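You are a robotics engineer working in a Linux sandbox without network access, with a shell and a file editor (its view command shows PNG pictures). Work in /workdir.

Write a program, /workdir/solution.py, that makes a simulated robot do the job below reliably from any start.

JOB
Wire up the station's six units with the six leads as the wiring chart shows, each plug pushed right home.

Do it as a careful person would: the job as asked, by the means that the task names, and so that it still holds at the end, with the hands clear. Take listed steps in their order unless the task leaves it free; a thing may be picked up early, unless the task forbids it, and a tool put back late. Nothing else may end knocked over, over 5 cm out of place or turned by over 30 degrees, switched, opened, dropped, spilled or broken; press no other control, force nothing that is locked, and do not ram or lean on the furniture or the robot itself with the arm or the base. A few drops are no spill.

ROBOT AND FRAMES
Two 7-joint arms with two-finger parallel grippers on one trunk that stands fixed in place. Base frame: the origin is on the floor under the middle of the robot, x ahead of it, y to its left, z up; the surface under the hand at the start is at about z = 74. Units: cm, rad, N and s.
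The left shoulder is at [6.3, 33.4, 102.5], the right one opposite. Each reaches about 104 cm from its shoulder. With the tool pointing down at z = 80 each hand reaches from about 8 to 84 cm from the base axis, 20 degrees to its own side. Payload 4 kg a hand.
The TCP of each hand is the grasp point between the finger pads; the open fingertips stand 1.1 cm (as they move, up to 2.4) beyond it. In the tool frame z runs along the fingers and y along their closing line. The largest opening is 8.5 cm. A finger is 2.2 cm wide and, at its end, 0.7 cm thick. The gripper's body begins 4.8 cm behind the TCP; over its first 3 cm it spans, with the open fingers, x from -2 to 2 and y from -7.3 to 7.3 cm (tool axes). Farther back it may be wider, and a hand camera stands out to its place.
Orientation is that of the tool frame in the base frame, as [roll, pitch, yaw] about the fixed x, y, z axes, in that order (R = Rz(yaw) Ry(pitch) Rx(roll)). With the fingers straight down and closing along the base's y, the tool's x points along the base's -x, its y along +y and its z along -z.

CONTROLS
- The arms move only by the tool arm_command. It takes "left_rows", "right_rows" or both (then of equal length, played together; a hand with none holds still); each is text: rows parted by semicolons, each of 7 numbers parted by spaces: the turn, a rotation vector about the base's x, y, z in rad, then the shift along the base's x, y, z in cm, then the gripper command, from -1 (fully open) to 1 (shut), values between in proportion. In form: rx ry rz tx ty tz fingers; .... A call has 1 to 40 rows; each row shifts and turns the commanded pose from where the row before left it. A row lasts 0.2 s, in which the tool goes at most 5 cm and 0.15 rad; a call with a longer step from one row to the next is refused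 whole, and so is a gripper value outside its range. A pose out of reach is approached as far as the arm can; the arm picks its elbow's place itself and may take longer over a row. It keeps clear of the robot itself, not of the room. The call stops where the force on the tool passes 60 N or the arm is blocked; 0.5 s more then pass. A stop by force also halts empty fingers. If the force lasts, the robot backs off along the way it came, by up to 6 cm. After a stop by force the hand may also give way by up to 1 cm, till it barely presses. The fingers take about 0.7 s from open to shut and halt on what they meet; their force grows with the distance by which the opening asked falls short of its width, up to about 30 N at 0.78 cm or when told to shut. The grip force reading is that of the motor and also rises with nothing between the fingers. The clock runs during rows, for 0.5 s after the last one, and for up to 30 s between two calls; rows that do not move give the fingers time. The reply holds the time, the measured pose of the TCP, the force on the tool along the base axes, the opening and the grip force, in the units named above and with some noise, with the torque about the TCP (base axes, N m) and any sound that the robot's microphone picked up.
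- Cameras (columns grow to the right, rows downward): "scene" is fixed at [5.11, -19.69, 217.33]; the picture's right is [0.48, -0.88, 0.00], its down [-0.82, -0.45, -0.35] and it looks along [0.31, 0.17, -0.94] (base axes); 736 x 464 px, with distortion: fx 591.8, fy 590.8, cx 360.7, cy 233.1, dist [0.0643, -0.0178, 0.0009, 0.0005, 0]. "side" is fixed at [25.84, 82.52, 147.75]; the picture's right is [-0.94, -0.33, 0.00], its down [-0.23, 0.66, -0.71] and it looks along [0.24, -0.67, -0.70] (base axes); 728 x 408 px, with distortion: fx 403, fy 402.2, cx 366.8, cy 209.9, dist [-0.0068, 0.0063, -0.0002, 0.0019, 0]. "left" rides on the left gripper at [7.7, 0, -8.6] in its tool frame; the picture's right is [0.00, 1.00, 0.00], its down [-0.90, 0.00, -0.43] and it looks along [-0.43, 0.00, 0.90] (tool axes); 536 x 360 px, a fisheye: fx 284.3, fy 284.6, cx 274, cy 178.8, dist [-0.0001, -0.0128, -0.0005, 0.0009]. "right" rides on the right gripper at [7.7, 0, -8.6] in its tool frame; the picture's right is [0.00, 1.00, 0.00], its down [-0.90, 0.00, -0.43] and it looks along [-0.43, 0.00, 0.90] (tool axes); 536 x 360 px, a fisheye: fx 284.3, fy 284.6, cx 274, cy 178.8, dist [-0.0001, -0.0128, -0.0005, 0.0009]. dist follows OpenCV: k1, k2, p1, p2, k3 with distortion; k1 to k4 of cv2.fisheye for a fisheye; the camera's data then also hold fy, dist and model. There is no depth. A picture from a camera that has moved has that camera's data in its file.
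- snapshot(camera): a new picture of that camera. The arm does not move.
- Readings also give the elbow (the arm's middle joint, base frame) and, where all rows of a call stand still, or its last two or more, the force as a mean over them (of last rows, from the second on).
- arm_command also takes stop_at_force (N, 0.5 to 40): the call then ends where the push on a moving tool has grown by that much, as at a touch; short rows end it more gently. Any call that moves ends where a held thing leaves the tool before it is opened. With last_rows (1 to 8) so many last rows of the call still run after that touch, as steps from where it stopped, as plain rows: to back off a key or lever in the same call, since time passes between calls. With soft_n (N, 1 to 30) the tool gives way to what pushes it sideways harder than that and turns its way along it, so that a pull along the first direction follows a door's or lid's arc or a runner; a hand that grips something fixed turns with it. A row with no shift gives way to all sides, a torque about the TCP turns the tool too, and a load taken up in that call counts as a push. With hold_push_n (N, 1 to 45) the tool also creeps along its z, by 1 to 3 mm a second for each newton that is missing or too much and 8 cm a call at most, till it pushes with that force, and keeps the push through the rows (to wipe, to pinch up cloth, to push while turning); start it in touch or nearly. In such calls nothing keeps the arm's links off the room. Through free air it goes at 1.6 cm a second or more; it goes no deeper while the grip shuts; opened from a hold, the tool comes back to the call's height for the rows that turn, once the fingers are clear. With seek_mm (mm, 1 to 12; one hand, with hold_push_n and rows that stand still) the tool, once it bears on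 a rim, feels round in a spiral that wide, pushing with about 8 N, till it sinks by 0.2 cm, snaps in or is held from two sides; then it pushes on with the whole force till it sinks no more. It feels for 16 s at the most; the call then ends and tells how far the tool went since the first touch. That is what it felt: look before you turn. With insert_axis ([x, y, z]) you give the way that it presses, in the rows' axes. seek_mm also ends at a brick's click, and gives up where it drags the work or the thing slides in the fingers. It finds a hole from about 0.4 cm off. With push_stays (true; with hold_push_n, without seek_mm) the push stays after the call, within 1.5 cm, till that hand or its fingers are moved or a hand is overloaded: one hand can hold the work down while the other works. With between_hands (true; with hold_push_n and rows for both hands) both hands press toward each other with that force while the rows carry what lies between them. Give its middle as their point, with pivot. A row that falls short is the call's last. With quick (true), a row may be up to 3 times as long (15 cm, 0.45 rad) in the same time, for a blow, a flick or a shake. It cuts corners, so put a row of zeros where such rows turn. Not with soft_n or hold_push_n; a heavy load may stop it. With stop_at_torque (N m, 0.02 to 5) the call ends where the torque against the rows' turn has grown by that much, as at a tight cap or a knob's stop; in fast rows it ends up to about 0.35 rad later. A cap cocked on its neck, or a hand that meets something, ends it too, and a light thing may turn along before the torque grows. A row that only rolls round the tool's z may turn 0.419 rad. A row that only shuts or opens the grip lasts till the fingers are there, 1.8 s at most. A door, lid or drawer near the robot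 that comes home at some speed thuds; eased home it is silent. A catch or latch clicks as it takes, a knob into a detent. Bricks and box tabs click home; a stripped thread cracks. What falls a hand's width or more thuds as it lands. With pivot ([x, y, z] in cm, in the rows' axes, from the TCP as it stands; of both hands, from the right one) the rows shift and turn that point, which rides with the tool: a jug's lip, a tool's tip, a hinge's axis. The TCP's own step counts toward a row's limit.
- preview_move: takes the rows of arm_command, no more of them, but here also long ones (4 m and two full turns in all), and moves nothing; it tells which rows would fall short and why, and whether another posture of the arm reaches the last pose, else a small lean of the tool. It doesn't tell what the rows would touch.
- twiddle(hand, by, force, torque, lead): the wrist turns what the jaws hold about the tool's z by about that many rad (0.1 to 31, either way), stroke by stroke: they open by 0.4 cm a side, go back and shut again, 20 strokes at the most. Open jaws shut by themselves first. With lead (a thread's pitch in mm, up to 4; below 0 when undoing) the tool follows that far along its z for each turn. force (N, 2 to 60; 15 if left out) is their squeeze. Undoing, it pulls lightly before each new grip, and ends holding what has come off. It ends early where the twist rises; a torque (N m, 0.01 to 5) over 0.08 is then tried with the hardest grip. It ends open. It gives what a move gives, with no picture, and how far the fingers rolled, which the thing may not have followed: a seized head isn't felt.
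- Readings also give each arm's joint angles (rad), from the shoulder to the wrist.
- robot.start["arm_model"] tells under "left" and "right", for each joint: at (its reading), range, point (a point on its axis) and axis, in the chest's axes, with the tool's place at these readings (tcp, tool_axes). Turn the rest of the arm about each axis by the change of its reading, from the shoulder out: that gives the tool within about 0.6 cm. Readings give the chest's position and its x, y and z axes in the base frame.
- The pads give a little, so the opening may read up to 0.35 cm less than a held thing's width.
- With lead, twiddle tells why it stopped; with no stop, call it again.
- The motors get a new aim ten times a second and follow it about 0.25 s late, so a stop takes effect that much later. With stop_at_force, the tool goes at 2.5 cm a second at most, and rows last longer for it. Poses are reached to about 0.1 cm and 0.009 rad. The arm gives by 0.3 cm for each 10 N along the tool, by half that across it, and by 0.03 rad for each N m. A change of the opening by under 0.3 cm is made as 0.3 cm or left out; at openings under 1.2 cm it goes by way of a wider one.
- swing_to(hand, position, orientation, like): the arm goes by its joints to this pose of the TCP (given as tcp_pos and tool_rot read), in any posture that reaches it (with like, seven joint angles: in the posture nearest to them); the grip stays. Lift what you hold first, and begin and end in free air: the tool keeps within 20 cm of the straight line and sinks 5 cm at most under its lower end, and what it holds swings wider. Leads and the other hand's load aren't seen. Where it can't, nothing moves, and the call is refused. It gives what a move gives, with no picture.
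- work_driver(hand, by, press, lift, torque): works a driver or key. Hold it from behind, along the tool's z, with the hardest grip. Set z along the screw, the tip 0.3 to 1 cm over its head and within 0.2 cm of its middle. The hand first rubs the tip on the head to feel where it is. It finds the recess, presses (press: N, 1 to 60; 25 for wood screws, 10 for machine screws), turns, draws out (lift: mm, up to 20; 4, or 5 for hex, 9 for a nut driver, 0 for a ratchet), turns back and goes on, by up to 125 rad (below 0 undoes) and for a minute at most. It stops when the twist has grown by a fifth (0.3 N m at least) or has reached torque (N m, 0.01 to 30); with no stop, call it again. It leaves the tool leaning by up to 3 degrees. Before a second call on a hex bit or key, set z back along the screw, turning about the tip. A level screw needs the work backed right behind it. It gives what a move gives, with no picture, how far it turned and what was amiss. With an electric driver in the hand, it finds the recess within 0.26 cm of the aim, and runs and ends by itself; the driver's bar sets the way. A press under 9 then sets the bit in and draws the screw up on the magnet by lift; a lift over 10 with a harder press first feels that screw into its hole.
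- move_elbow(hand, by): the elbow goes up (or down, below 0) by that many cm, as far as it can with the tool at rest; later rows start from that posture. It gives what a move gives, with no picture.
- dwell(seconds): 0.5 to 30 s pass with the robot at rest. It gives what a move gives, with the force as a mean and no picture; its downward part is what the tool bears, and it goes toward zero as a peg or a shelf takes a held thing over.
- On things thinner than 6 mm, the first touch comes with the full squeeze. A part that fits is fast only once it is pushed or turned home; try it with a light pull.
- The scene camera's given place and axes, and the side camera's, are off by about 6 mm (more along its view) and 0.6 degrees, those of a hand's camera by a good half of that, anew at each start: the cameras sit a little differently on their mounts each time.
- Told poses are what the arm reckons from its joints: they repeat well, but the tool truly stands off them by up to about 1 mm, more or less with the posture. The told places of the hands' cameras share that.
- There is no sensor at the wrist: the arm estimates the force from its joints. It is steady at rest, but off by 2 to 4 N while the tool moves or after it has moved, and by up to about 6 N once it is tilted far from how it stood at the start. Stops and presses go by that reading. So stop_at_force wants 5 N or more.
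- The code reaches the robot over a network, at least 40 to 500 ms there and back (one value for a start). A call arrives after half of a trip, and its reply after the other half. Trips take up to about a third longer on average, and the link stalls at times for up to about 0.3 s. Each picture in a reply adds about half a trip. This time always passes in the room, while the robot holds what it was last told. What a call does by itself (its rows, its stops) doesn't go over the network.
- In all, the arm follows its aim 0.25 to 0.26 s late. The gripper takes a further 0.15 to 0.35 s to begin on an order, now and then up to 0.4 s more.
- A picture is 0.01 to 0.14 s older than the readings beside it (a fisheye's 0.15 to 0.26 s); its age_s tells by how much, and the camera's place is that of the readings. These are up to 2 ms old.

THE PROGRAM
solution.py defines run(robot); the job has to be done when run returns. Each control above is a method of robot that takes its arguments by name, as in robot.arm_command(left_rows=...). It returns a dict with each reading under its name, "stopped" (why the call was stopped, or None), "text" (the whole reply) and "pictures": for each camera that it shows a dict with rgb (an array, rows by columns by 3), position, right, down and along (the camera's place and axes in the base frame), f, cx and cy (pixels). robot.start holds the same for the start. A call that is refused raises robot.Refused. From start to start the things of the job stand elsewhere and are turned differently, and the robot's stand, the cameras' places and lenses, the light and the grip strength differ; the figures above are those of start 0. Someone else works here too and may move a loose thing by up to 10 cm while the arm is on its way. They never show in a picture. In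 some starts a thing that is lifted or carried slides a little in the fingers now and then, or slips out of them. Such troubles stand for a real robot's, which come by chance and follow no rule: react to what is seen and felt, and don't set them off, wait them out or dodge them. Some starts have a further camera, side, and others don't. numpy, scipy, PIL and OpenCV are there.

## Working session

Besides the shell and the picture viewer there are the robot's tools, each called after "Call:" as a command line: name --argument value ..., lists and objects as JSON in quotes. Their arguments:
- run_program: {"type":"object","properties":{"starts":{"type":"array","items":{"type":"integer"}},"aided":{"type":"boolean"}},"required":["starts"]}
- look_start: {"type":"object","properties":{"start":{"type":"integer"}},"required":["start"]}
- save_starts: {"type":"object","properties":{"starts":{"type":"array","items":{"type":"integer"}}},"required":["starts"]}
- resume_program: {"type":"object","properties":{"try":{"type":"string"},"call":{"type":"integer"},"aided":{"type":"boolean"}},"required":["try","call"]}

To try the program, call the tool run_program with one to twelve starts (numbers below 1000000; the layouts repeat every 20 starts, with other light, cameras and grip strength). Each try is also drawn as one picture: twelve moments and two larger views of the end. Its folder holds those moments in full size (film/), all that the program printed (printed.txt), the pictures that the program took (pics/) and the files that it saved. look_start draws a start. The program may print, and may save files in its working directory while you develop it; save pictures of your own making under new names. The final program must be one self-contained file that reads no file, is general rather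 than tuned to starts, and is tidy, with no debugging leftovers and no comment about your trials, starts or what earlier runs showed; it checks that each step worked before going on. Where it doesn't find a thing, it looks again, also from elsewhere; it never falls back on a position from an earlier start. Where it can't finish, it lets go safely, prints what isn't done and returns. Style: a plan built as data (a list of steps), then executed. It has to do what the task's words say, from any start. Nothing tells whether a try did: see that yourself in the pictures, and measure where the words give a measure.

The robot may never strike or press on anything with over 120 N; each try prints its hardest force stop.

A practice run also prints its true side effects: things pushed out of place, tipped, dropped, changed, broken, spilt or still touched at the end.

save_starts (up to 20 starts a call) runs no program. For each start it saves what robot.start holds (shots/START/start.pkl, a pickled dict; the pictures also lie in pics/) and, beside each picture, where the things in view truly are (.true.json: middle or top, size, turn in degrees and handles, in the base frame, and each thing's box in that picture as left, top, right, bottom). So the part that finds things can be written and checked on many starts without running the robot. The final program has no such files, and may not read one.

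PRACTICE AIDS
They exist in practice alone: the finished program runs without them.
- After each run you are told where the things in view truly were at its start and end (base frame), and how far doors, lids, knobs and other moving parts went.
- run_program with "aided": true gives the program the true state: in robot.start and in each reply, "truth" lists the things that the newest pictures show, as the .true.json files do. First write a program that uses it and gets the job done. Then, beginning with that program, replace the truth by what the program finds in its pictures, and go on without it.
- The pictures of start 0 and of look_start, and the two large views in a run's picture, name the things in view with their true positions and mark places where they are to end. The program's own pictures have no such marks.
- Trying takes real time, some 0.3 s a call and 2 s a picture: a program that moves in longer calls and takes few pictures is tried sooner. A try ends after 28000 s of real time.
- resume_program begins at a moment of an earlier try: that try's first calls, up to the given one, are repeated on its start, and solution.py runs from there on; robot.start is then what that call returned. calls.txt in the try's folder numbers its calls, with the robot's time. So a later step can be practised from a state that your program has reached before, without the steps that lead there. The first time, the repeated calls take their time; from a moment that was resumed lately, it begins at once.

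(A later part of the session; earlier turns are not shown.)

```bash
cd /workdir && cat src/e_plugs.py src/f_grasps.py
```

```text
# ---------------------------------------------------------------- finding plugs

# Hue (degrees) and strength of each lead's colour, as it differs from the table's.
HUES = {"yellow": (14, 1.2), "orange": (-5, 1.25), "red": (-21, 1.0), "green": (84, 0.48), "white": (-2, 0.44)}


HIDDEN, BARE = -2, -1


class Layers:
    """For each lead, how much of each pixel it covers; and which pixels show the table top at all."""

    def __init__(self, view, station, solids):
        image = cv2.GaussianBlur(view.image, (0, 0), 0.6)
        light = image.sum(-1) / TABLE_COLOUR.sum()
        red, green, blue = np.moveaxis(image - light[..., None] * TABLE_COLOUR, -1, 0)
        warm, lush = red - blue, green - (red + blue) / 2
        hue, strength = np.degrees(np.arctan2(lush, warm)), np.hypot(warm, lush) / (light + 0.05)
        lit = light > 0.3
        bare = (strength < 0.12) & (light > 0.35)
        self.view, (self.open, inland) = view, open_view(view, station, solids, bare)
        cores = {"green": (hue > 50) & (hue < 130) & (strength > 0.27) & lit,
                 "yellow": (hue > 5) & (hue < 35) & (strength > 0.55) & lit,
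                 "orange": (hue > -13) & (hue <= 5) & (strength > 0.55) & lit,
                 "red": (hue > -45) & (hue <= -13) & (strength > 0.55) & (light > 0.2)}
        plain = inland & ~ndimage.binary_dilation(np.any(list(cores.values()), 0), iterations=2)
        ground = cv2.GaussianBlur(np.where(bare, light, 0), (0, 0), 12) + 1e-3
        ground /= cv2.GaussianBlur(bare.astype(np.float32), (0, 0), 12) + 1e-3
        cores["white"] = (warm > 0.2 * ground) & (light > 1.08 * ground) & plain
        dark_line = light < 0.64 * np.minimum(cv2.morphologyEx(light, cv2.MORPH_CLOSE, np.ones((7, 7))), ground)
        cores["black"] = ((light < 0.52 * ground) & (strength > 0.08) | dark_line) & plain
        gaps = np.array([ndimage.distance_transform_edt(~ndimage.binary_opening(cores[colour], np.ones((1, 2))))
                         for colour in COLOURS])
        self.owner = np.where(gaps.min(0) <= 3.5, gaps.argmin(0), BARE)
        self.cover = {}
        for index, colour in enumerate(COLOURS):
            if colour == "black":
                cover = (0.78 - light / ground) / 0.42
            else:
                angle, full = HUES[colour]
                cover = (warm * math.cos(math.radians(angle)) + lush * math.sin(math.radians(angle))) / (full * ground)
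            self.cover[colour] = np.where(self.owner == index, np.clip(cover, 0, 1.2), 0).astype(np.float32)
        self.anything = np.max(list(self.cover.values()), 0)
        self.labels = np.where(self.open, np.where(self.anything > 0.3, self.owner, BARE), HIDDEN).astype(np.float32)

    def labels_at(self, points):
        """For each point the index of the lead that shows there, or BARE, or HIDDEN."""
        labels = self.view.sample(self.labels, points, HIDDEN, cv2.INTER_NEAREST)
        return np.where(np.linalg.norm(points - self.view.place, axis=-1) < 50, labels, HIDDEN)


def corners(low, high):
    return np.array([(x, y, z) for x in (low[0], high[0]) for y in (low[1], high[1]) for z in (low[2], high[2])])


def edge_points(box, count):
    """Points along the edges of a box that is given by its eight corners."""
    return np.concatenate([np.linspace(box[i], box[i | bit], count) for i in range(8) for bit in (1, 2, 4)
                           if not i & bit])


def unit_boxes():
    """The units and what stands on them, as (low, high) corners in the station's frame."""
    boxes = []
    for unit in UNITS.values():
        boxes.append(((0, unit.y - unit.width / 2, 0), (unit.depth, unit.y + unit.width / 2, unit.height)))
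        if unit.knob:
            boxes.append(((2.0, unit.y - 1.5, unit.height), (5.5, unit.y + 1.5, unit.height + unit.knob)))
    return np.array(boxes, float)


def fingertip(opening):
    """How far the fingertips stand beyond the TCP; they swing on a linkage."""
    return math.sqrt(5.72 ** 2 - (opening / 2 - 0.53) ** 2) - 3.27


def finger_boxes(opening):
    """The fingers and their linkage, as (low, high) corners in the tool's frame."""
    half, tip = opening / 2, fingertip(opening)
    one = [((-1.1, half, tip - 1.9), (1.1, half + 0.8, tip)),
           ((-1.1, half, tip - 3.8), (1.1, half + 1.4, tip - 1.9)),
           ((-1.95, half, tip - 6.0), (1.95, half + 1.6, tip - 3.8)),
           ((-1.4, half, tip - 6.0), (1.4, half + 3.2, tip - 4.3)),
           ((-1.4, half, tip - 4.3), (1.4, half + 2.4, tip - 3.5)),
           ((-1.95, 0.6, -7.5), (1.95, half + 1.6, tip - 6.0))]
    return np.array(one + [((a[0], -b[1], a[2]), (b[0], -a[1], b[2])) for a, b in one])


def tip_corners(opening):
    boxes = finger_boxes(opening)
    return np.concatenate([corners(*boxes[0]), corners(*boxes[len(boxes) // 2])])


def hand_boxes(opening):
    """Fingers, knuckles, body and camera, as (low, high) corners in the tool's frame."""
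    knuckles = max(6.0, opening / 2 + 3.1)
    return np.concatenate([finger_boxes(opening),
                           [((-1.95, -knuckles, -8.5), (1.95, knuckles, fingertip(opening) - 6.0)),
                            ((-3.8, -4.3, -14.0), (3.8, 4.3, -7.1)), ((4.0, -2.5, -12.0), (10.0, 2.5, -7.0))]])


def open_view(view, station, solids, bare):
    """The pixels that show the table or its rim, hidden by none of the solids; and those well inside the rim."""
    hidden = np.zeros(view.size[::-1], np.uint8)
    for solid in solids:
        points = edge_points(solid, 6)
        points = points[(points - view.place) @ view.axes[2] > 0]
        if len(points) > 2:
            cv2.fillConvexPoly(hidden, cv2.convexHull(view.pixel(points).round().astype(np.int32)), 1)
    pixels = np.stack(np.meshgrid(*map(np.arange, view.size)), -1)
    spots = station.to_own(view.on_level(pixels, station.origin[2]))[..., :2]
    shown = spots[..., 0] < np.where(abs(spots[..., 1]) < ROW_END, 0.0, 14.0)
    shown &= np.linalg.norm(pixels - view.centre, axis=-1) < 1.02 * view.focal[0]
    shown &= ~ndimage.binary_dilation(hidden, iterations=2) & (pixels[..., 1] < view.size[1] - 25)
    table = ndimage.binary_opening(bare & shown, np.ones((3, 3)), iterations=4)
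    if not table.any():
        raise Setback("the picture shows no table")
    coarse = spots[::4, ::4]
    beyond = outside_by(np.concatenate([spots[table][::7], [(5, ROW_END), (5, -ROW_END)]]), coarse.reshape(-1, 2))
    beyond = cv2.resize(beyond.reshape(coarse.shape[:2]), tuple(view.size))
    return shown & (beyond < 3.0), beyond < -0.4


class Plug(namedtuple("Plug", "colour place yaw pitch roll score")):
    """A plug's pose: the middle of its body, and where its nose points."""

    @property
    def kind(self):
        return KINDS[self.colour]

    @property
    def axes(self):
        return turn(Z, self.yaw) @ turn(Y, -self.pitch) @ turn(X, self.roll)


def plug_parts(kind):
    """The corners of a plug's body, sleeve and nose, in its own frame (x toward the nose)."""
    angles = np.arange(12) * math.tau / 12
    circle = np.stack([np.cos(angles), np.sin(angles)], 1) * 0.505
    section = circle if kind.round else np.array([(-0.5, -0.5), (-0.5, 0.5), (0.5, 0.5), (0.5, -0.5)])

    def prism(*slices):
        return np.array([(x, y, z) for x, shape in slices for y, z in shape])

    half, body, nose = kind.length / 2, section * (kind.width, kind.height), section * kind.nose[1:]
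    return (prism((-half, body), (half, body)), prism((-half, circle * 0.8), (-half - SLEEVE, circle * 0.6)),
            prism((half, nose), (half + kind.nose[0], nose)))


def outside_by(outline, pixels):
    """How far each pixel lies outside the convex hull of the outline's points (below 0: inside)."""
    hull = outline[cv2.convexHull(outline.astype(np.float32), returnPoints=False)[:, 0]]
    sides = np.roll(hull, -1, 0) - hull
    normals = np.stack([sides[:, 1], -sides[:, 0]], 1) / (np.linalg.norm(sides, axis=1, keepdims=True) + 1e-9)
    return (pixels @ normals.T - (hull * normals).sum(1)).max(1)


class Patch:
    """The pixels round a plug in one picture, to which its silhouette is fitted."""

    def __init__(self, layers, plug, margin):
        self.view, self.parts, self.white = layers.view, plug_parts(plug.kind), plug.colour == "white"
        outlines = self.outlines(plug)
        reach = margin * self.view.focal[0] / np.linalg.norm(plug.place - self.view.place) + 2
        every = np.concatenate(outlines)
        low = np.clip(every.min(0) - reach, 0, self.view.size).astype(int)
        high = np.clip(every.max(0) + reach, 0, self.view.size).astype(int)
        pixels = np.stack(np.meshgrid(*map(np.arange, low, high)), -1).reshape(-1, 2)
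        rear, middle = self.view.pixel([plug.place - plug.axes[:, 0] * (plug.kind.length / 2 + SLEEVE - 0.2), plug.place])
        pixels = pixels[(outside_by(every, pixels) < reach) & ((pixels - rear) @ (middle - rear) > 0)]
        owner = layers.owner[pixels[:, 1], pixels[:, 0]]
        foreign = (owner != COLOURS.index(plug.colour)) & (layers.anything[pixels[:, 1], pixels[:, 0]] > 0.25)
        usable = layers.open[pixels[:, 1], pixels[:, 0]] & ~foreign
        if self.white:
            usable &= (outside_by(outlines[2], pixels) > 1.5) | (outside_by(outlines[0], pixels) < 0.5)
        self.share = usable.mean() if len(usable) else 0.0
        self.pixels = pixels[usable]
        self.seen = layers.cover[plug.colour][self.pixels[:, 1], self.pixels[:, 0]]
        inner = self.seen[self.drawn(plug) > 0.9]
        self.level = np.percentile(inner, 60) if len(inner) > 5 else 0.0
        self.seen = np.clip(self.seen / max(self.level, 0.5) * 1.5 - 0.2, 0, 1)

    def outlines(self, plug):
        axes = plug.axes
        return [self.view.pixel(plug.place + part @ axes.T) for part in self.parts]

    def drawn(self, plug):
        body, sleeve, _ = self.outlines(plug)
        gap = np.minimum(outside_by(body, self.pixels), outside_by(sleeve, self.pixels))
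        return 0.5 - 0.5 * np.tanh(gap / 1.2)

    def overlap(self, plug):
        drawn = self.drawn(plug)
        return np.minimum(drawn, self.seen).sum() / (np.maximum(drawn, self.seen).sum() + 1e-6)


def fit_plug(plug, pictures, free=(0, 1, 3), margins=(0.9, 0.5)):
    """Moves a plug until its silhouette fits the pictures. free: which of x, y, z, yaw, pitch, roll may change."""
    free, slack = list(free), np.array([3.0, 3.0, 0.5, 1.0, 0.2, 0.3])[list(free)]
    first = np.array([*plug.place, plug.yaw, plug.pitch, plug.roll])

    def posed(change):
        pose = first.copy()
        pose[free] += change
        return plug._replace(place=pose[:3], yaw=wrap(pose[3]), pitch=pose[4], roll=pose[5])

    change, patches = np.zeros(len(free)), []
    for margin in margins:
        patches = [Patch(layers, posed(change), margin) for layers in pictures]
        patches = [patch for patch in patches if patch.share > 0.4 and len(patch.pixels) > 60]
        if not patches:
            return plug._replace(score=0.0)

        def misfit(values):
            return np.concatenate([patch.drawn(posed(values)) - patch.seen for patch in patches] + [values / slack])

        change = least_squares(misfit, change, x_scale=slack, max_nfev=15, xtol=1e-3, ftol=1e-3).x
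    return posed(change)._replace(score=min(patch.overlap(posed(change)) for patch in patches))


def cord_behind(layers, plug):
    """How surely a cord leaves the plug at its rear end (0 to 1)."""
    end = plug.place - ahead(plug.yaw) * (plug.kind.length / 2 + SLEEVE)
    fan = np.array([[end - ahead(plug.yaw + angle) * distance for angle in np.linspace(-0.9, 0.9, 25)]
                    for distance in (0.5, 1.0, 1.5, 2.0, 2.5)])
    return np.clip(2.5 * layers.view.sample(layers.cover[plug.colour], fan).max(1), 0, 1).mean()


def find_plugs(layers, station, colour):
    """The plugs of one lead that lie on the table in this picture, the clearest first."""
    kind, step = KINDS[colour], 0.15
    points = grid(station.to_base([0, 0, kind.height / 2]), station.axes[:, 0], station.axes[:, 1],
                  np.arange(-36, 14, step), np.arange(-70, 70, step))
    near = np.linalg.norm(points - layers.view.place, axis=-1) < 55
    cover = layers.view.sample(layers.cover[colour] * layers.open, points) * near
    smooth = cv2.GaussianBlur(np.minimum(cover, 0.8), (0, 0), 0.55 / step)
    peaks = np.argwhere((smooth == ndimage.maximum_filter(smooth, round(3 / step))) & (smooth > 0.3))
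    found = []
    for i, j in sorted(peaks, key=lambda peak: -smooth[tuple(peak)])[:12]:
        window = np.s_[max(i - 16, 0):i + 17, max(j - 16, 0):j + 17]
        weights = np.maximum(smooth[window] - 0.7 * smooth[i, j], 0).ravel()
        spots = points[window].reshape(-1, 3)
        axis = np.linalg.eigh(np.cov(spots[:, :2].T, aweights=weights))[1][:, 1]
        middle, yaw = np.average(spots, 0, weights), math.atan2(axis[1], axis[0])
        trials = [fit_plug(Plug(colour, middle + 0.2 * ahead(way), way, 0.0, 0.0, 0.0), [layers])
                  for way in (yaw, wrap(yaw + math.pi))]
        best = max(trials, key=lambda plug: plug.score + 0.3 * cord_behind(layers, plug))
        if best.score > 0.6 and all(np.linalg.norm(best.place - other.place) > 1.5 for other in found):
            found.append(best)
    return sorted(found, key=lambda plug: -plug.score)


# ---------------------------------------------------------------- planning grasps

@functools.lru_cache(maxsize=None)
def hand_points(opening):
    """Points on the hand's surface, in the tool's frame."""
    points = []
    for low, high in hand_boxes(opening):
        steps = [np.linspace(a, b, math.ceil((b - a) / 1.1) + 1) for a, b in zip(low, high)]
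        box = np.stack(np.meshgrid(*steps), -1).reshape(-1, 3)
        points.append(box[((box == low) | (box == high)).any(1)])
    return np.concatenate(points)


def gap_to_boxes(points, boxes):
    """The least distance from the points to the boxes, or to the room under them."""
    points = points[points[:, 2] < boxes[:, 1, 2].max() + 1.0, None]
    beyond = np.maximum((boxes[:, 0] - points) * (1, 1, 0), points - boxes[:, 1])
    return np.linalg.norm(np.maximum(beyond, 0), axis=-1).min(initial=99.0)


def raised(pose, height):
    return pose[0] + height * Z, pose[1]


class Grasp(namedtuple("Grasp", "hand pose opening plug cost")):
    """A hand's pose at a plug, with the plug as it lies once the fingers have shut on it."""

    def carrying(self, place, axes):
        """The hand's pose that brings the plug to this place and these axes."""
        rotation = axes @ self.plug.axes.T
        return place + rotation @ (self.pose[0] - self.plug.place), rotation @ self.pose[1]

    def held_at(self, pose):
        """Where the plug is when the hand has this pose."""
        rotation = pose[1] @ self.pose[1].T
        yaw, pitch, roll = Rotation.from_matrix(rotation @ self.plug.axes).as_euler("ZYX")
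        return self.plug._replace(place=pose[0] + rotation @ (self.plug.place - self.pose[0]),
                                  yaw=yaw, pitch=-pitch, roll=roll)


def body_grasps(plug, table_z):
    """All ways to take a plug by its body from above, the best first."""
    kind, grasps = plug.kind, []
    for tilt, lean, height, back, slack in itertools.product(
            (0.1, 0.0, 0.2, 0.3), (0.0, 0.1, -0.1, 0.2, -0.2, 0.3, -0.3), (0.1, 0.45), (0.5, 0.9, 0.2), (1.4, 0.8)):
        rise = 0.0 if kind.round else kind.width / 2 * math.sin(abs(lean))
        held = plug._replace(place=plug.place + rise * Z, roll=lean)
        axes, opening = tool_axes(plug.yaw, tilt + plug.pitch, lean), kind.width + slack
        middle = plug.place - back * plug.axes[:, 0]
        tips = np.concatenate([tip_corners(opening), tip_corners(kind.width)])
        above = max((table_z + height - middle[2] - (tips @ axes[2]).min()) / -axes[2, 2],
                    fingertip(kind.width) - kind.height / 2)
        bite = fingertip(kind.width) - above - rise
        if bite > (0.12 if kind.round else 0.5 - kind.height / 2):
            cost = (2 * abs(tilt - 0.1) + 3 * abs(lean) + abs(back - 0.5) + 0.5 * (1.4 - slack)
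                    + (4.0 if kind.round else 2.0) * max(0.35 - bite, 0.0))
            grasps.append(Grasp(None, (middle - above * axes[:, 2], axes), opening, held, cost))
    return sorted(grasps, key=lambda grasp: grasp.cost)


def cord_grasps(plug, spots, table_z):
    """All ways to take a lead at the spots (place, direction, thickness), so as to move the plug."""
    grasps = []
    for (place, direction, thickness), way, skew, tilt in itertools.product(
            spots, (0, math.pi), (0.0, 0.4, -0.4, 0.8, -0.8), (0.0, 0.35)):
        yaw = wrap(direction + way + skew)
        axes, opening = tool_axes(yaw, tilt), (thickness + 1.1) / math.cos(skew) + 2.2 * abs(math.tan(skew))
        tcp = place - (fingertip(opening) * axes[:, 2] + (0.7 if tilt else 0.0) * axes[:, 0])
        tcp[2] = table_z - 0.08 - (tip_corners(opening) @ axes[2]).min()
        distance = np.linalg.norm((place - plug.place)[:2])
        cost = (0.25 * abs(distance - 2.8) + 1.5 * abs(skew) + 2 * tilt + 0.2 * abs(yaw)
                + (0.5 if math.cos(yaw - plug.yaw) < 0 else 0.0))
        if abs(yaw) < 2.4:
            grasps.append(Grasp(None, (tcp, axes), opening, plug, cost))
    return grasps


class Clutter:
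    """A map of the table round one lead: how far each spot is from this lead, from others, and from thick things.

    With two close pictures of the same place (stereo), a spot counts as taken only if both have the same lead at
    some height above it.
    """

    STEP = 0.15

    def __init__(self, pictures, station, plug, stereo):
        self.station, self.plug, reach = station, plug, 20 if stereo else 36
        self.corner = np.array([-34.0, station.to_own(plug.place)[1] - reach, 0.0])
        self.spots = grid(station.to_base(self.corner), station.axes[:, 0], station.axes[:, 1],
                          np.arange(0, 46, self.STEP), np.arange(0, 2 * reach, self.STEP))
        self.own, foreign = np.zeros((2, *self.spots.shape[:2]), bool)
        for height in (4.0, 3.5, 3.0, 2.5, 2.0, 1.5, 1.15, 0.85, 0.55, 0.25) if stereo else (0.3,):
            labels = np.array([layers.labels_at(self.spots + height * Z) for layers in pictures])
            lead = labels.max(0)
            taken, unseen = lead > BARE, lead == HIDDEN
            if stereo:
                taken &= ((labels == lead) | (labels == HIDDEN) & (height < 1.0)).all(0)
            self.own |= taken & (lead == COLOURS.index(plug.colour))
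            foreign |= taken & (lead != COLOURS.index(plug.colour))
        along, across, _ = np.moveaxis((self.spots - plug.place) @ turn(Z, plug.yaw), -1, 0)
        half = plug.kind.length / 2
        self.on_plug = (abs(across) < plug.kind.width / 2 + 0.4) & (along > -half - 0.3) & (along < half + 1.6)
        rest = foreign | self.own & ~self.on_plug
        thick = ndimage.binary_opening(rest, iterations=3)
        masks = {"foreign": foreign | unseen, "other": rest | unseen, "thick": thick | unseen,
                 "any": foreign | self.own | unseen}
        self.distance = {name: ndimage.distance_transform_edt(~np.pad(mask[1:-1, 1:-1], 1, constant_values=True))
                         * self.STEP for name, mask in masks.items()}

    def room(self, sort, points):
        """How far each point is from the nearest thing of that sort."""
        cells = ((self.station.to_own(points) - self.corner)[..., :2] / self.STEP).round().astype(int)
        cells = np.clip(cells, 0, np.array(self.own.shape) - 1)
        return self.distance[sort][cells[..., 0], cells[..., 1]]

    def cord_spots(self, reach):
        """Places on the lead near the plug, each with the lead's direction and thickness there."""
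        cells, spots = self.spots[self.own & ~self.on_plug], []
        distances = np.linalg.norm((cells - self.plug.place)[:, :2], axis=1)
        left = cells[np.argsort(distances)][:np.sum(distances < reach)]
        while len(left):
            middle = cells[np.linalg.norm(cells - left[0], axis=1) < 0.7].mean(0)
            near = cells[np.linalg.norm(cells - middle, axis=1) < 1.2]
            left = left[np.linalg.norm(left - left[0], axis=1) > 0.8]
            if len(near) > 20:
                spreads, axes = np.linalg.eigh(np.cov(near[:, :2].T))
                if spreads[1] > 3 * spreads[0] and spreads[1] > 0.25:
                    spots.append((middle, math.atan2(axes[1, 1], axes[0, 1]), math.sqrt(12 * spreads[0])))
        return spots


def finger_zones(grasp):
    """Points under the open fingertips, and points between them."""
    place, axes = grasp.pose
    tip, along, half = place + fingertip(grasp.opening) * axes[:, 2], np.linspace(-1.1, 1.1, 12), grasp.opening / 2
    under = half + np.linspace(0, 0.75, 5)
    return (grid(tip, axes[:, 0], axes[:, 1], along, np.concatenate([under, -under])),
            grid(tip, axes[:, 0], axes[:, 1], along, np.linspace(-half, half, 21)))


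def body_is_free(grasp, clutter):
    """Whether the fingers can shut on the plug's body and catch nothing else."""
    under, between = finger_zones(grasp)
    plug, kind = grasp.plug, grasp.plug.kind
    top = np.linspace(-0.4, 0.4, 17)[:, None] * kind.length * plug.axes[:, 0] + plug.place
    if clutter.room("foreign", top).min() == 0:
        return False
    if under[..., 2].min() > clutter.station.origin[2] + CORD:
        return min(clutter.room("thick", under).min(), clutter.room("thick", between).min()) > 0.1
    return clutter.room("other", under).min() > 0.2 and clutter.room("foreign", between).min() > 0


def crowding(grasp, clutter):
    """What it costs that a grasp on a cord comes down on something, or catches another lead too."""
    under, between = finger_zones(grasp)
    return (8 * max(0.45 - clutter.room("any", under).min(), 0) + 4 * (clutter.room("thick", under).min() == 0)
            + 5 * (clutter.room("foreign", between).min() == 0))
```

```bash
cd /workdir && cat src/g_job.py src/z_dev.py
```

```text
# ---------------------------------------------------------------- the work

CARRY_HEIGHT = 8.0  # a held plug is lifted this far, clear of the plugs that are already in
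PUSH = 28  # N, to seat a plug
PULL = 10  # N, the most that a lead is pulled with
HOME_GAP = 0.2  # a plug that stands out farther than this is not home
TRIES = 16  # for one lead
# Views of the sockets: the point looked at (y from the middle of a hand's half of the row), distance, yaw, tilt.
SOCKET_VIEWS = [(0.5, 27, 0.0, 0.2), (12.5, 21, 0.0, 0.4), (4.5, 24, -0.6, 0.4), (-9.5, 24, 0.6, 0.4),
                (-17.5, 21, 0.0, 0.4)]
# Views of the table: the camera's distance before the row, and from the row's middle.
TABLE_VIEWS = [(22, 24), (20, 36), (24, 14), (27, 30), (16, 19)]


class Wiring:
    """The steps of the job, and what is known about the station as it goes on."""

    def __init__(self, robot):
        self.robot, self.arms = robot, Arms(robot)
        self.station, self.seated = None, set()
        self.dice = np.random.default_rng(0)

    # ------------------------------------------------------------ moving and looking

    def go(self, **poses):
        """Opens the named hands and moves them to their poses. A hand that is not named gets out of the way."""
        rows = {}
        for hand in HANDS:
            self.arms.opening[hand] = FULL_OPENING
            pose = poses.get(hand, (np.array([40.0, 52.0 * SIDE[hand], TABLE_Z + 30]), tool_axes(0, 0)))
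            rows[hand] = self.arms.rows(hand, [pose]) + [np.zeros(6)]
        if self.arms.send(rows):
            raise Setback("a hand was stopped on its way")

    def get_ready(self):
        """Brings both arms into the working posture."""
        for hand in HANDS:
            if not self.arms.in_posture(hand):
                place = np.array([38.0, 33.0 * SIDE[hand], TABLE_Z + 34])
                self.arms.move(hand, (np.array([place[0], self.arms.aim[hand][0][1], place[2]]), tool_axes(0, 0)))
                self.arms.swing(hand, place)

    def obstacles(self, but=()):
        """The units and the plugs that are in, as boxes in the station's frame."""
        places = [self.station.to_own(self.station.sockets[name]) for name in self.seated if name not in but]
        return np.array([*unit_boxes(), *[(place - (4.6, 0.9, 0.8), place + (0, 0.9, 0.8)) for place in places]])

    def look(self, hand, but=()):
        place, axes = self.arms.pose(hand)
        solids = [self.station.to_base(corners(*box)) for box in self.obstacles(but)]
        solids += [place + corners(*box) @ axes.T for box in hand_boxes(self.arms.width(hand))[:-2]]
        return Layers(self.arms.look(hand), self.station, solids)

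    def view_from(self, hand, target, offset, tilt):
        """The hand's pose for a look at the target from about that offset, as near to it as the arm reaches."""
        poses = [camera_pose(target + self.station.axes @ (offset - back * X), self.station.yaw, tilt + back / 24)
                 for back in (0, 2, -2, 4, -4, 6, 8, 10)]
        return max(poses, key=lambda pose: min(self.arms.reach_to_spare(hand, pose), 1.0))

    def best_hand(self, poses_of):
        """The hand that has the most reach to spare at its poses."""
        return max(HANDS, key=lambda hand: min(self.arms.reach_to_spare(hand, pose) for pose in poses_of(hand)))

    def gap(self, pose, opening):
        """How far the hand would be from the units and the plugs that are in."""
        return gap_to_boxes(self.station.to_own(pose[0] + hand_points(round(opening, 1)) @ pose[1].T), self.obstacles())

    def look_at_table(self, turn_number):
        before, aside = TABLE_VIEWS[turn_number % len(TABLE_VIEWS)]
        poses = {hand: camera_pose(self.station.to_base([-before, aside * SIDE[hand], 36]), self.station.yaw, -0.05)
                 for hand in HANDS}
        self.go(**poses)
        if not all(map(self.arms.in_posture, HANDS)):
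            self.get_ready()
            self.go(**poses)
        TAG[0] = 'survey'  # DEV
        return [self.look(hand) for hand in HANDS]

    # ------------------------------------------------------------ getting to know the station

    def find_station(self):
        views = [View(self.robot.start["pictures"][hand]) for hand in HANDS]
        for x, y in ((40, 22), (50, 30), (34, 12)):
            self.station, fit = find_station(views)
            log('station', self.station.origin.round(2), round(fit, 2))  # DEV
            if fit > 0.4:
                return
            self.go(**{hand: (np.array([x, y * SIDE[hand], TABLE_Z + 34]), tool_axes(0, 0)) for hand in HANDS})
            views = [self.arms.look(hand) for hand in HANDS]
        raise Setback("the row of units is not in sight")

    def feel_table(self):
        """Touches a bare spot of the table with each hand, to learn its height."""
        pictures, heights = self.look_at_table(0), []
        for hand in HANDS:
            anywhere = Plug(COLOURS[0], self.station.to_base([20, 24 * SIDE[hand], 0]), 0.0, 0.0, 0.0, 0.0)
            spots = grid(self.station.to_base([0, 24 * SIDE[hand], 0]), *self.station.axes.T[:2],
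                         np.arange(-22.0, -7), np.arange(-20.0, 21)).reshape(-1, 3)
            room = Clutter(pictures, self.station, anywhere, stereo=False).room("any", spots)
            poses = [(spot + fingertip(0) * Z, tool_axes(self.station.yaw, 0)) for spot in spots]
            spare = np.array([self.arms.reach_to_spare(hand, pose) for pose in poses])
            pose = poses[np.argmax(np.minimum(room, 4) + 0.1 * np.minimum(spare, 15))]
            self.go(**{hand: raised(pose, 14)})
            self.arms.opening[hand] = 1.5
            self.arms.move(hand, raised(pose, 5), step=2.0)
            if self.arms.move(hand, raised(pose, -3), step=0.3, stop_at_force=6):
                heights.append(self.arms.pose(hand)[0][2] - fingertip(1.5))
            self.arms.move(hand, raised(pose, 14))
        log('table', heights)  # DEV
        if not heights:
            raise Setback("no table under the hands")
        self.station = Station(*self.station.origin[:2], self.station.yaw, np.mean(heights))

    def measure_sockets(self):
        views = {hand: [] for hand in HANDS}
        for shift in (0.0, 4.0, -4.0):
            for y, distance, yaw, tilt in SOCKET_VIEWS:
                yaw += self.station.yaw
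                sight = distance * tool_axes(yaw, tilt) @ (-0.31, 0, 0.95)
                self.go(**{hand: camera_pose(self.station.to_base([0, 21.5 * SIDE[hand] + y + shift, SOCKET_HEIGHT])
                                             - sight, yaw, tilt) for hand in HANDS})
                TAG[0] = 'cal'  # DEV
                for hand in HANDS:
                    views[hand].append(self.arms.look(hand))
            self.station, self.arms.mount, seen = calibrate(self.station, views)
            log('sockets', self.station.origin.round(2), round(self.station.yaw, 4), len(seen))  # DEV
            pickle.dump((self.station.origin, self.station.yaw, self.station.sockets), open('station.pk', 'wb'))  # DEV
            if len(seen) >= len(SOCKETS) - 1:
                return
        if len(seen) < len(SOCKETS) / 2:
            raise Setback("the sockets are not where the units' model has them")

    # ------------------------------------------------------------ finding a plug and a grasp

    def loose_plugs(self, colour, count, first_view):
        """Looks the table over until it has found that many plugs of the lead. Returns them from left to right."""
        plugs = []
        for number in range(first_view, first_view + len(TABLE_VIEWS)):
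            pictures = self.look_at_table(number)
            found = [(plug.score - np.linalg.norm(plug.place - layers.view.place) / 100, plug)
                     for layers in pictures for plug in find_plugs(layers, self.station, colour)]
            for _, plug in sorted(found, key=lambda pair: -pair[0]):
                if all(np.linalg.norm(plug.place - other.place) > 2.5 for other in plugs):
                    plugs.append(plug)
            if len(plugs) >= count:
                break
        log('##', colour, [(self.station.to_own(p.place)[:2].round(1).tolist(), round(p.yaw, 2), round(float(p.score), 2)) for p in plugs])  # DEV
        return sorted(plugs[:count], key=lambda plug: -plug.place[1]), pictures

    def inspect(self, hand, plug):
        """Looks at a plug from two sides. Returns its pose and what lies round it."""
        self.go(**{hand: self.view_from(hand, plug.place, np.array([-1.0, 0.0, 24.0]), -0.15)})
        TAG[0] = 'over'  # DEV
        pictures = [self.look(hand)]
        if plug.score:
            plug = fit_plug(plug, pictures, margins=(1.2, 0.5))
            if plug.score < 0.5:
                raise Setback("the plug is not where it was")
        sides = [self.view_from(hand, plug.place, np.array([-9.0, 9.0 * side, 22.0]), 0.0) for side in (1, -1)]
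        self.go(**{hand: max(sides, key=lambda pose: self.arms.reach_to_spare(hand, pose))})
        TAG[0] = 'aside'  # DEV
        pictures.append(self.look(hand))
        if plug.score:
            flat = fit_plug(plug, pictures, margins=(0.5,))
            propped = fit_plug(flat, pictures, (0, 1, 2, 3, 4), margins=(0.5,))
            plug = propped if propped.score > flat.score + 0.06 else flat
            log('  fit %.2f %.2f' % (flat.score, propped.score), truth_of(plug))  # DEV
        pickle.dump((tuple(plug), self.seated), open('plug%03d.pk' % (_N[0] - 1), 'wb'))  # DEV
        return plug, Clutter(pictures, self.station, plug, stereo=True)

    def at_socket(self, grasp, socket, out=0.0, up=0.0):
        """The hand's pose that has the plug in line with the socket, that far out of it and above it."""
        axes = self.station.axes
        return grasp.carrying(self.station.sockets[socket] - (grasp.plug.kind.length / 2 + out) * axes[:, 0] + up * Z, axes)

    def body_grasp(self, plug, socket, hands, clutter=None):
        """The best grasp by the plug's body with which one of the hands can put it in, or None."""
        for grasp in body_grasps(plug, self.station.origin[2]) if abs(plug.yaw) < 2.6 else []:
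            home = self.at_socket(grasp, socket)
            poses = (grasp.pose, raised(grasp.pose, CARRY_HEIGHT), home, self.at_socket(grasp, socket, 6, 4))
            for hand in hands:
                if (min(self.arms.reach_to_spare(hand, pose) for pose in poses) > 0
                        and (clutter is None or body_is_free(grasp, clutter))
                        and self.gap(grasp.pose, grasp.opening) > 0.4 and self.gap(home, plug.kind.width + 1) > 0.1):
                    return grasp._replace(hand=hand)
        return None

    def draw_out(self, grasp):
        """The hand's pose once it has drawn the plug back along its cord, and away from the row."""
        shift = -3.5 * ahead(grasp.plug.yaw) @ self.station.axes
        x = self.station.to_own(grasp.plug.place)[0]
        shift[0] = max(min(shift[0], -9 - x), min(-27 - x, 0), -12)
        return grasp.pose[0] + self.station.axes @ shift + 1.6 * Z, grasp.pose[1]

    def cord_grasp(self, hand, plug, clutter, chance):
        """The best grasp by the cord near the plug; chance varies the choice."""
        anchors = [self.station.sockets[name] for name in CHART[plug.colour] if name in self.seated]
        spots = [spot for spot in clutter.cord_spots(18)
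                 if all(np.linalg.norm(spot[0] - anchor) > 11 for anchor in anchors)]
        grasps = [grasp._replace(hand=hand, cost=grasp.cost + crowding(grasp, clutter) + chance * self.dice.random())
                  for grasp in cord_grasps(plug, spots, self.station.origin[2])]
        for grasp in sorted(grasps, key=lambda grasp: grasp.cost):
            drawn = self.draw_out(grasp)
            halfway = (grasp.pose[0] + drawn[0]) / 2, drawn[1]
            if (min(self.arms.reach_to_spare(hand, pose) for pose in (grasp.pose, drawn)) > 0
                    and min(self.gap(pose, grasp.opening) for pose in (grasp.pose, halfway, drawn)) > 0.4
                    and self.arms.can_follow(hand, raised(grasp.pose, 12), grasp.pose, drawn)):
                return grasp
        raise Setback("no way to take hold of the lead")

    # ------------------------------------------------------------ handling a plug

    def take(self, grasp):
        """Comes down on a grasp and shuts the fingers. Returns the width of what they hold."""
        arms, hand = self.arms, grasp.hand
        arms.opening[hand] = grasp.opening
        arms.move(hand, raised(grasp.pose, 12))
        arms.reach(hand, raised(grasp.pose, 5))
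        arms.move(hand, grasp.pose, step=0.5, stop_at_force=7)
        log('  down', (arms.pose(hand)[0] - grasp.pose[0]).round(2))  # DEV
        if arms.pose(hand)[0][2] > grasp.pose[0][2] + 0.3:
            raise Setback("the fingers came down on something")
        arms.grip(hand, 0)
        TAG[0] = 'shut'; arms.look(hand); log('  width', arms.width(hand))  # DEV
        return arms.width(hand)

    def release(self, hand, opening):
        self.arms.grip(hand, opening)
        place, axes = self.arms.aim[hand]
        self.arms.move(hand, (place - 3 * axes[:, 2], axes), step=1.0)
        self.arms.move(hand, (np.array([*self.arms.aim[hand][0][:2], self.station.origin[2] + 16]), axes))

    def clear_spot(self, grasp, pictures, other):
        """Where to lay the plug (place and yaw): with room round it, pointing away from the lead's other end."""
        plug, station = grasp.plug, self.station
        anchors = [station.sockets[name] - 10 * station.axes[:, 0] for name in CHART[plug.colour] if name in self.seated]
        anchor, least, most = ((anchors[0], 11, 21) if anchors else (other.place, 24, 34) if other
                               else (plug.place - 30 * ahead(plug.yaw), 24, 34))
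        own = station.to_own(plug.place)
        spots = grid(station.to_base([0, own[1], plug.kind.height / 2]), *station.axes.T[:2],
                     np.arange(-25.0, -8.5), np.arange(-28.0, 29)).reshape(-1, 3)
        away, held = (spots - anchor)[:, :2], yaw_of(grasp.pose[1])
        twist = np.clip(wrap(np.clip(np.arctan2(away[:, 1], away[:, 0]), -2.0, 2.0) - plug.yaw), -1.8, 1.8)
        yaws = plug.yaw + np.clip(twist, -2.3 - held, 2.3 - held)
        lines = spots + np.arange(-4.0, 3.5)[:, None, None] * np.stack([np.cos(yaws), np.sin(yaws), 0 * yaws], 1)
        room = Clutter(pictures, station, plug, stereo=False).room("foreign", lines)
        span = np.linalg.norm(away, axis=1)
        costs = (0.03 * np.linalg.norm(spots - plug.place, axis=1) + 0.3 * np.maximum(least - span, 0)
                 + 0.6 * np.maximum(span - most, 0) - np.minimum(room.min(0), 3.5) - 0.3 * np.minimum(room, 3.5).mean(0)
                 + 0.3 * self.dice.random(len(spots)))
        for index in np.argsort(costs):
            pose = grasp.carrying(spots[index], turn(Z, yaws[index] - plug.yaw) @ plug.axes)
            if self.arms.reach_to_spare(grasp.hand, pose) > 2 and self.gap(pose, grasp.opening) > 1.0:
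                log('  spot', station.to_own(spots[index]).round(1), 'yaw %.2f room %.1f' % (yaws[index], room[:, index].min()))  # DEV
                return np.array([*pose[0][:2], grasp.pose[0][2]]), pose[1]
        raise Setback("no room to lay the plug down")

    def lay_down(self, grasp, pictures, other):
        """Carries what the hand holds to a clear spot, and lets go of it there."""
        arms, hand = self.arms, grasp.hand
        pose = self.clear_spot(grasp, pictures, other)
        place, axes = arms.aim[hand]
        lifted = np.array([*place[:2], pose[0][2] + CARRY_HEIGHT]), axes
        if arms.move(hand, lifted, raised(pose, CARRY_HEIGHT), step=1.0, stop_at_force=PULL):
            raise Setback("the lead caught or slipped")
        TAG[0] = 'tow'; arms.look(hand)  # DEV
        arms.move(hand, raised(pose, 0.2), step=0.5, stop_at_force=7)
        self.release(hand, grasp.opening)

    def tow(self, grasp, pictures, other):
        """Takes a lead by its cord, and moves the plug to where it can be taken by its body."""
        if self.take(grasp) < 0.05:
            raise Setback("the fingers missed the cord")
        if self.arms.move(grasp.hand, raised(grasp.pose, 1.6), self.draw_out(grasp), step=0.5, stop_at_force=PULL):
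            raise Setback("the lead caught or slipped")
        self.lay_down(grasp, pictures, other)

    def push_home(self, grasp, socket):
        """Feels the held plug into the socket and pushes. Returns whether it snapped in or holds fast."""
        arms, hand, kind, inward = self.arms, grasp.hand, grasp.plug.kind, self.station.axes[:, 0]
        before = self.at_socket(grasp, socket, kind.nose[0] + 0.4)
        nose = self.station.sockets[socket] - 0.4 * inward - before[0]
        for width in (5, 9):
            arms.reach(hand, before, step=1.0)
            arms.rest(hand, 2, hold_push_n=PUSH, seek_mm=width, insert_axis=inward.tolist(), pivot=nose.tolist())
            log('  seek', arms.heard("snap"), (arms.pose(hand)[0] - self.at_socket(grasp, socket)[0]).round(2))  # DEV
            if arms.heard("snap"):
                return True
            place, axes = arms.aim[hand]
            arms.move(hand, (place + 3.5 * inward, axes), step=0.25, stop_at_force=PUSH)
            log('  push', arms.heard("snap"), (arms.pose(hand)[0] - self.at_socket(grasp, socket)[0]).round(2))  # DEV
            if arms.heard("snap"):
                return True
            TAG[0] = 'nosnap'; arms.look(hand)  # DEV
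            place, axes = arms.aim[hand]
            if arms.move(hand, (place - 2.0 * inward, axes), step=0.25, stop_at_force=7):
                log('  holds')  # DEV
                arms.move(hand, (place + 3.5 * inward, axes), step=0.25, stop_at_force=PUSH)
                return True
        return False

    def put_in(self, grasp, socket, pictures, other):
        """Takes a plug by its body and seats it. A plug that does not go in is laid down again."""
        arms, hand, kind = self.arms, grasp.hand, grasp.plug.kind
        width = self.take(grasp)
        if min(abs(width - kind.width), abs(width - kind.height)) > 0.13:
            raise Setback("the fingers hold something else than the plug's body")
        lifted = raised(grasp.pose, CARRY_HEIGHT)
        clear = lifted[0] - max(self.station.to_own(grasp.plug.place)[0] + 8, 0) * self.station.axes[:, 0], lifted[1]
        if arms.move(hand, lifted, clear, self.at_socket(grasp, socket, 6, 4), self.at_socket(grasp, socket, 4),
                     step=1.0, stop_at_force=PULL):
            raise Setback("the lead caught or slipped")
        TAG[0] = 'held'; arms.look(hand); log('  held', truth_of(grasp.held_at(arms.pose(hand))))  # DEV
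        pickle.dump(tuple(grasp.held_at(arms.pose(hand))), open('held%03d.pk' % (_N[0] - 1), 'wb'))  # DEV
        on_its_side = abs(width - kind.height) < abs(width - kind.width)
        if on_its_side or not self.push_home(grasp, socket):
            arms.move(hand, self.at_socket(grasp, socket, 6), step=0.5, stop_at_force=PULL)
            self.lay_down(grasp, pictures, other)
            raise Setback("the plug lies on its side" if on_its_side else "the plug did not go in")
        self.seated.add(socket)
        self.release(hand, kind.width + 1.0)

    def let_go(self):
        """Sets down whatever a hand holds, and raises the hand."""
        for hand in HANDS:
            place, axes = self.arms.aim[hand]
            if self.arms.opening[hand] == 0:
                self.arms.move(hand, (np.array([*place[:2], self.station.origin[2] + 2.9]), axes), step=0.5, stop_at_force=6)
            if self.arms.opening[hand] == 0 or place[2] < TABLE_Z + 13:
                self.release(hand, max(self.arms.opening[hand], self.arms.width(hand) + 1.0 * (self.arms.opening[hand] == 0)))

    # ------------------------------------------------------------ checking a plug

    def plug_in_socket(self, colour, socket):
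        """Looks down on a socket. Returns the hand that looked, and the plug in the socket or None."""
        kind, station = KINDS[colour], self.station
        home = Plug(colour, station.sockets[socket] - kind.length / 2 * station.axes[:, 0], station.yaw, 0.0, 0.0, 0.0)
        offset = np.array([-3.5, 0.0, 21.0])
        hand = self.best_hand(lambda hand: [camera_pose(home.place + station.axes @ offset, station.yaw, 0.0)])
        self.go(**{hand: self.view_from(hand, home.place, offset, 0.0)})
        TAG[0] = 'seated'  # DEV
        plug = fit_plug(home, [self.look(hand, but=[socket])])
        log('  seated', socket, '%.2f' % plug.score, (plug.place - home.place).round(2), truth_of(home))  # DEV
        return hand, plug if plug.score > 0.4 and np.linalg.norm(plug.place - home.place) < 1.0 else None

    def check(self, colour, socket):
        """Makes sure that the plug is right home, and presses it again if not. Returns whether it was home at once."""
        inward = self.station.axes[:, 0]
        for presses in range(3):
            hand, plug = self.plug_in_socket(colour, socket)
            if plug is None:
                break
            if (self.station.sockets[socket] - plug.place) @ inward < plug.kind.length / 2 + HOME_GAP:
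                return presses == 0
            grasp = body_grasps(plug, plug.place[2] - plug.kind.height / 2)[0]._replace(hand=hand)
            self.take(grasp)
            self.arms.move(hand, (grasp.pose[0] + 3.5 * inward, grasp.pose[1]), step=0.25, stop_at_force=PUSH + 4 * presses)
            log('  pressed', self.arms.heard("snap"))  # DEV
            self.release(hand, grasp.opening)
        else:
            return False
        self.seated.discard(socket)
        return False

    # ------------------------------------------------------------ the steps

    def advance(self, colour, misses):
        """Does the next thing for a lead: puts one of its plugs in, or moves one to where it can be taken."""
        free = sorted((name for name in CHART[colour] if name not in self.seated),
                      key=lambda name: -self.station.sockets[name][1])
        plugs, pictures = self.loose_plugs(colour, len(free), misses)
        if not plugs:
            raise Setback("no loose %s plug in sight" % colour)
        if len(plugs) < len(free):
            free = [min(free, key=lambda name: np.linalg.norm(self.station.sockets[name] - plugs[0].place))]
        pairs = list(zip(plugs, free))
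        # The end that has to go outward comes first: it draws the other end along.
        if sum(plug.place[1] - self.station.sockets[name][1] for plug, name in pairs) > 0:
            pairs.reverse()
        pairs.sort(key=lambda pair: self.body_grasp(*pair, HANDS) is None)
        plug, socket = pairs[misses // 2 % len(pairs)]
        other = next((each for each in plugs if each is not plug), None)
        poses = [(plug.place + 2 * Z, tool_axes(plug.yaw, 0.1)), (plug.place + 14 * Z, tool_axes(0, 0))]
        if self.body_grasp(plug, socket, HANDS):
            poses.append((self.station.sockets[socket] + 2 * Z, tool_axes(self.station.yaw, 0.15)))
        hand = self.best_hand(lambda hand: poses)
        plug, clutter = self.inspect(hand, plug)
        grasp = plug.score > 0.55 and misses % 3 < 2 and self.body_grasp(plug, socket, [hand], clutter)
        if grasp and self.arms.can_follow(hand, raised(grasp.pose, 12), grasp.pose):
            log('  body', hand, socket, 'cost %.2f lean %.1f open %.1f' % (grasp.cost, grasp.plug.roll, grasp.opening))  # DEV
            self.put_in(grasp, socket, pictures, other)
            self.check(colour, socket)
            mark(colour[0] + '+')  # DEV
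        else:
            grasp = self.cord_grasp(hand, plug, clutter, 0.7 * misses)
            log('  cord', hand, 'cost %.2f open %.1f' % (grasp.cost, grasp.opening), self.station.to_own(grasp.pose[0]).round(1), 'yaw %.2f' % yaw_of(grasp.pose[1]))  # DEV
            self.tow(grasp, pictures, other)
            mark(colour[0] + '~')  # DEV

    def connect(self, colour):
        misses, trouble = 0, "the plugs do not stay in"
        for _ in range(TRIES):
            if self.seated.issuperset(CHART[colour]):
                return
            try:
                self.advance(colour, misses)
                misses = 0
            except (Setback, self.robot.Refused) as error:
                misses, trouble = misses + 1, str(error)
                log('  SETBACK', error); mark(colour[0] + '!(%s)' % str(error)[-22:])  # DEV
                self.let_go()
        if not self.seated.issuperset(CHART[colour]):
            raise Setback(trouble)

    def check_all(self):
        """Looks at every plug and mends what is amiss, until one round finds all of them home."""
        for _ in range(3):
            amiss = [colour for colour, sockets in CHART.items() for socket in sockets
                     if socket not in self.seated or not self.check(colour, socket)]
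            if not amiss:
                return
            mark('amiss %s' % amiss)  # DEV
            for colour in dict.fromkeys(amiss):
                self.connect(colour)
        raise Setback("not seen to be right home: " + ", ".join(amiss))


Step = namedtuple("Step", "title action arguments vital")


def make_plan():
    return [
        Step("get the arms ready", Wiring.get_ready, (), True),
        Step("find the station", Wiring.find_station, (), True),
        Step("feel the table's height", Wiring.feel_table, (), True),
        Step("measure the sockets", Wiring.measure_sockets, (), True),
        *[Step("connect the %s lead" % colour, Wiring.connect, (colour,), False)
          for colour in ("yellow", "green", "white", "orange", "red", "black")],
        Step("check every plug", Wiring.check_all, (), False),
        Step("take the hands away", Wiring.go, (), False),
    ]


def run(robot):
    wiring = Wiring(robot)
    for step in make_plan():
        try:
            step.action(wiring, *step.arguments)
        except (Setback, robot.Refused) as error:
            print("Could not %s: %s." % (step.title, error))
            wiring.let_go()
            if step.vital:
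                break
    missing = ["%s in %s %s" % (colour, *name) for colour, names in CHART.items() for name in names
               if name not in wiring.seated]
    print("Not plugged in: " + ", ".join(missing) if missing else "All twelve plugs are in.")
# ---- DEV helpers
import pickle, time
_N = [0]; TAG = ['']; _LOG = open('trace.txt', 'w') if __name__ != 'sol' else None
def trace(arms, parts, options):
    r = arms.reply
    extra = [l[:150] for l in r['text'].split('\n') if not any(l.startswith(k) for k in ('left_', 'right_', 'chest', 't:', 'left joints', 'right joints'))]
    for h, p in parts.items():
        _LOG.write('t=%.1f %s n=%d d=%s o=%.2f %s -> %s %s F %s T %s w %.2f gf %.1f J %s %s\n' % (r['t'], h, len(p), np.sum(p, 0).round(2).tolist(), arms.opening[h], options or '', r[h+'_tcp_pos'], r[h+'_tool_rot'], r[h+'_ft_force'], r[h+'_ft_torque'], r[h+'_grip_width'], r[h+'_grasp_force'], np.round(r[h+'_joint angles'], 1).tolist(), extra))
    _LOG.flush()
TRUTH = [None]
def keep(arms, h, r):
    p = dict(r['pictures'][h]); p['tcp'], p['tool'] = arms.pose(h); p['width'] = arms.width(h); p['truth'] = r.get('truth'); p['mount'] = arms.mount[h].copy(); p['hand'] = h; p['t'] = arms.reply['t']
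    p['poses'] = {k: arms.pose(k) for k in HANDS}
    TRUTH[0] = r.get('truth')
    name = 'p%03d_%s_%s.pkl' % (_N[0], h, TAG[0]); _N[0] += 1
    _LOG.write('   picture %s\n' % name)
    pickle.dump(p, open(name, 'wb'))

def log(*a): print(*a, file=_LOG, flush=True) if _LOG else print(*a)
def mark(s): print(s, end=' ', flush=True)
def truth_of(plug):
    ts = [t for t in TRUTH[0] or [] if t['name'] == plug.colour+' plug']
    if not ts: return ''
    t = min(ts, key=lambda t: np.linalg.norm(plug.place-t['centre']))
    return 'err %s yaw %.2f pitch %.2f tilt %s size %s' % (((plug.place-t['centre']) @ turn(Z, plug.yaw)).round(2), wrap(plug.yaw-math.radians(t['yaw']+90)), plug.pitch, t.get('tilt'), t['size'])
```

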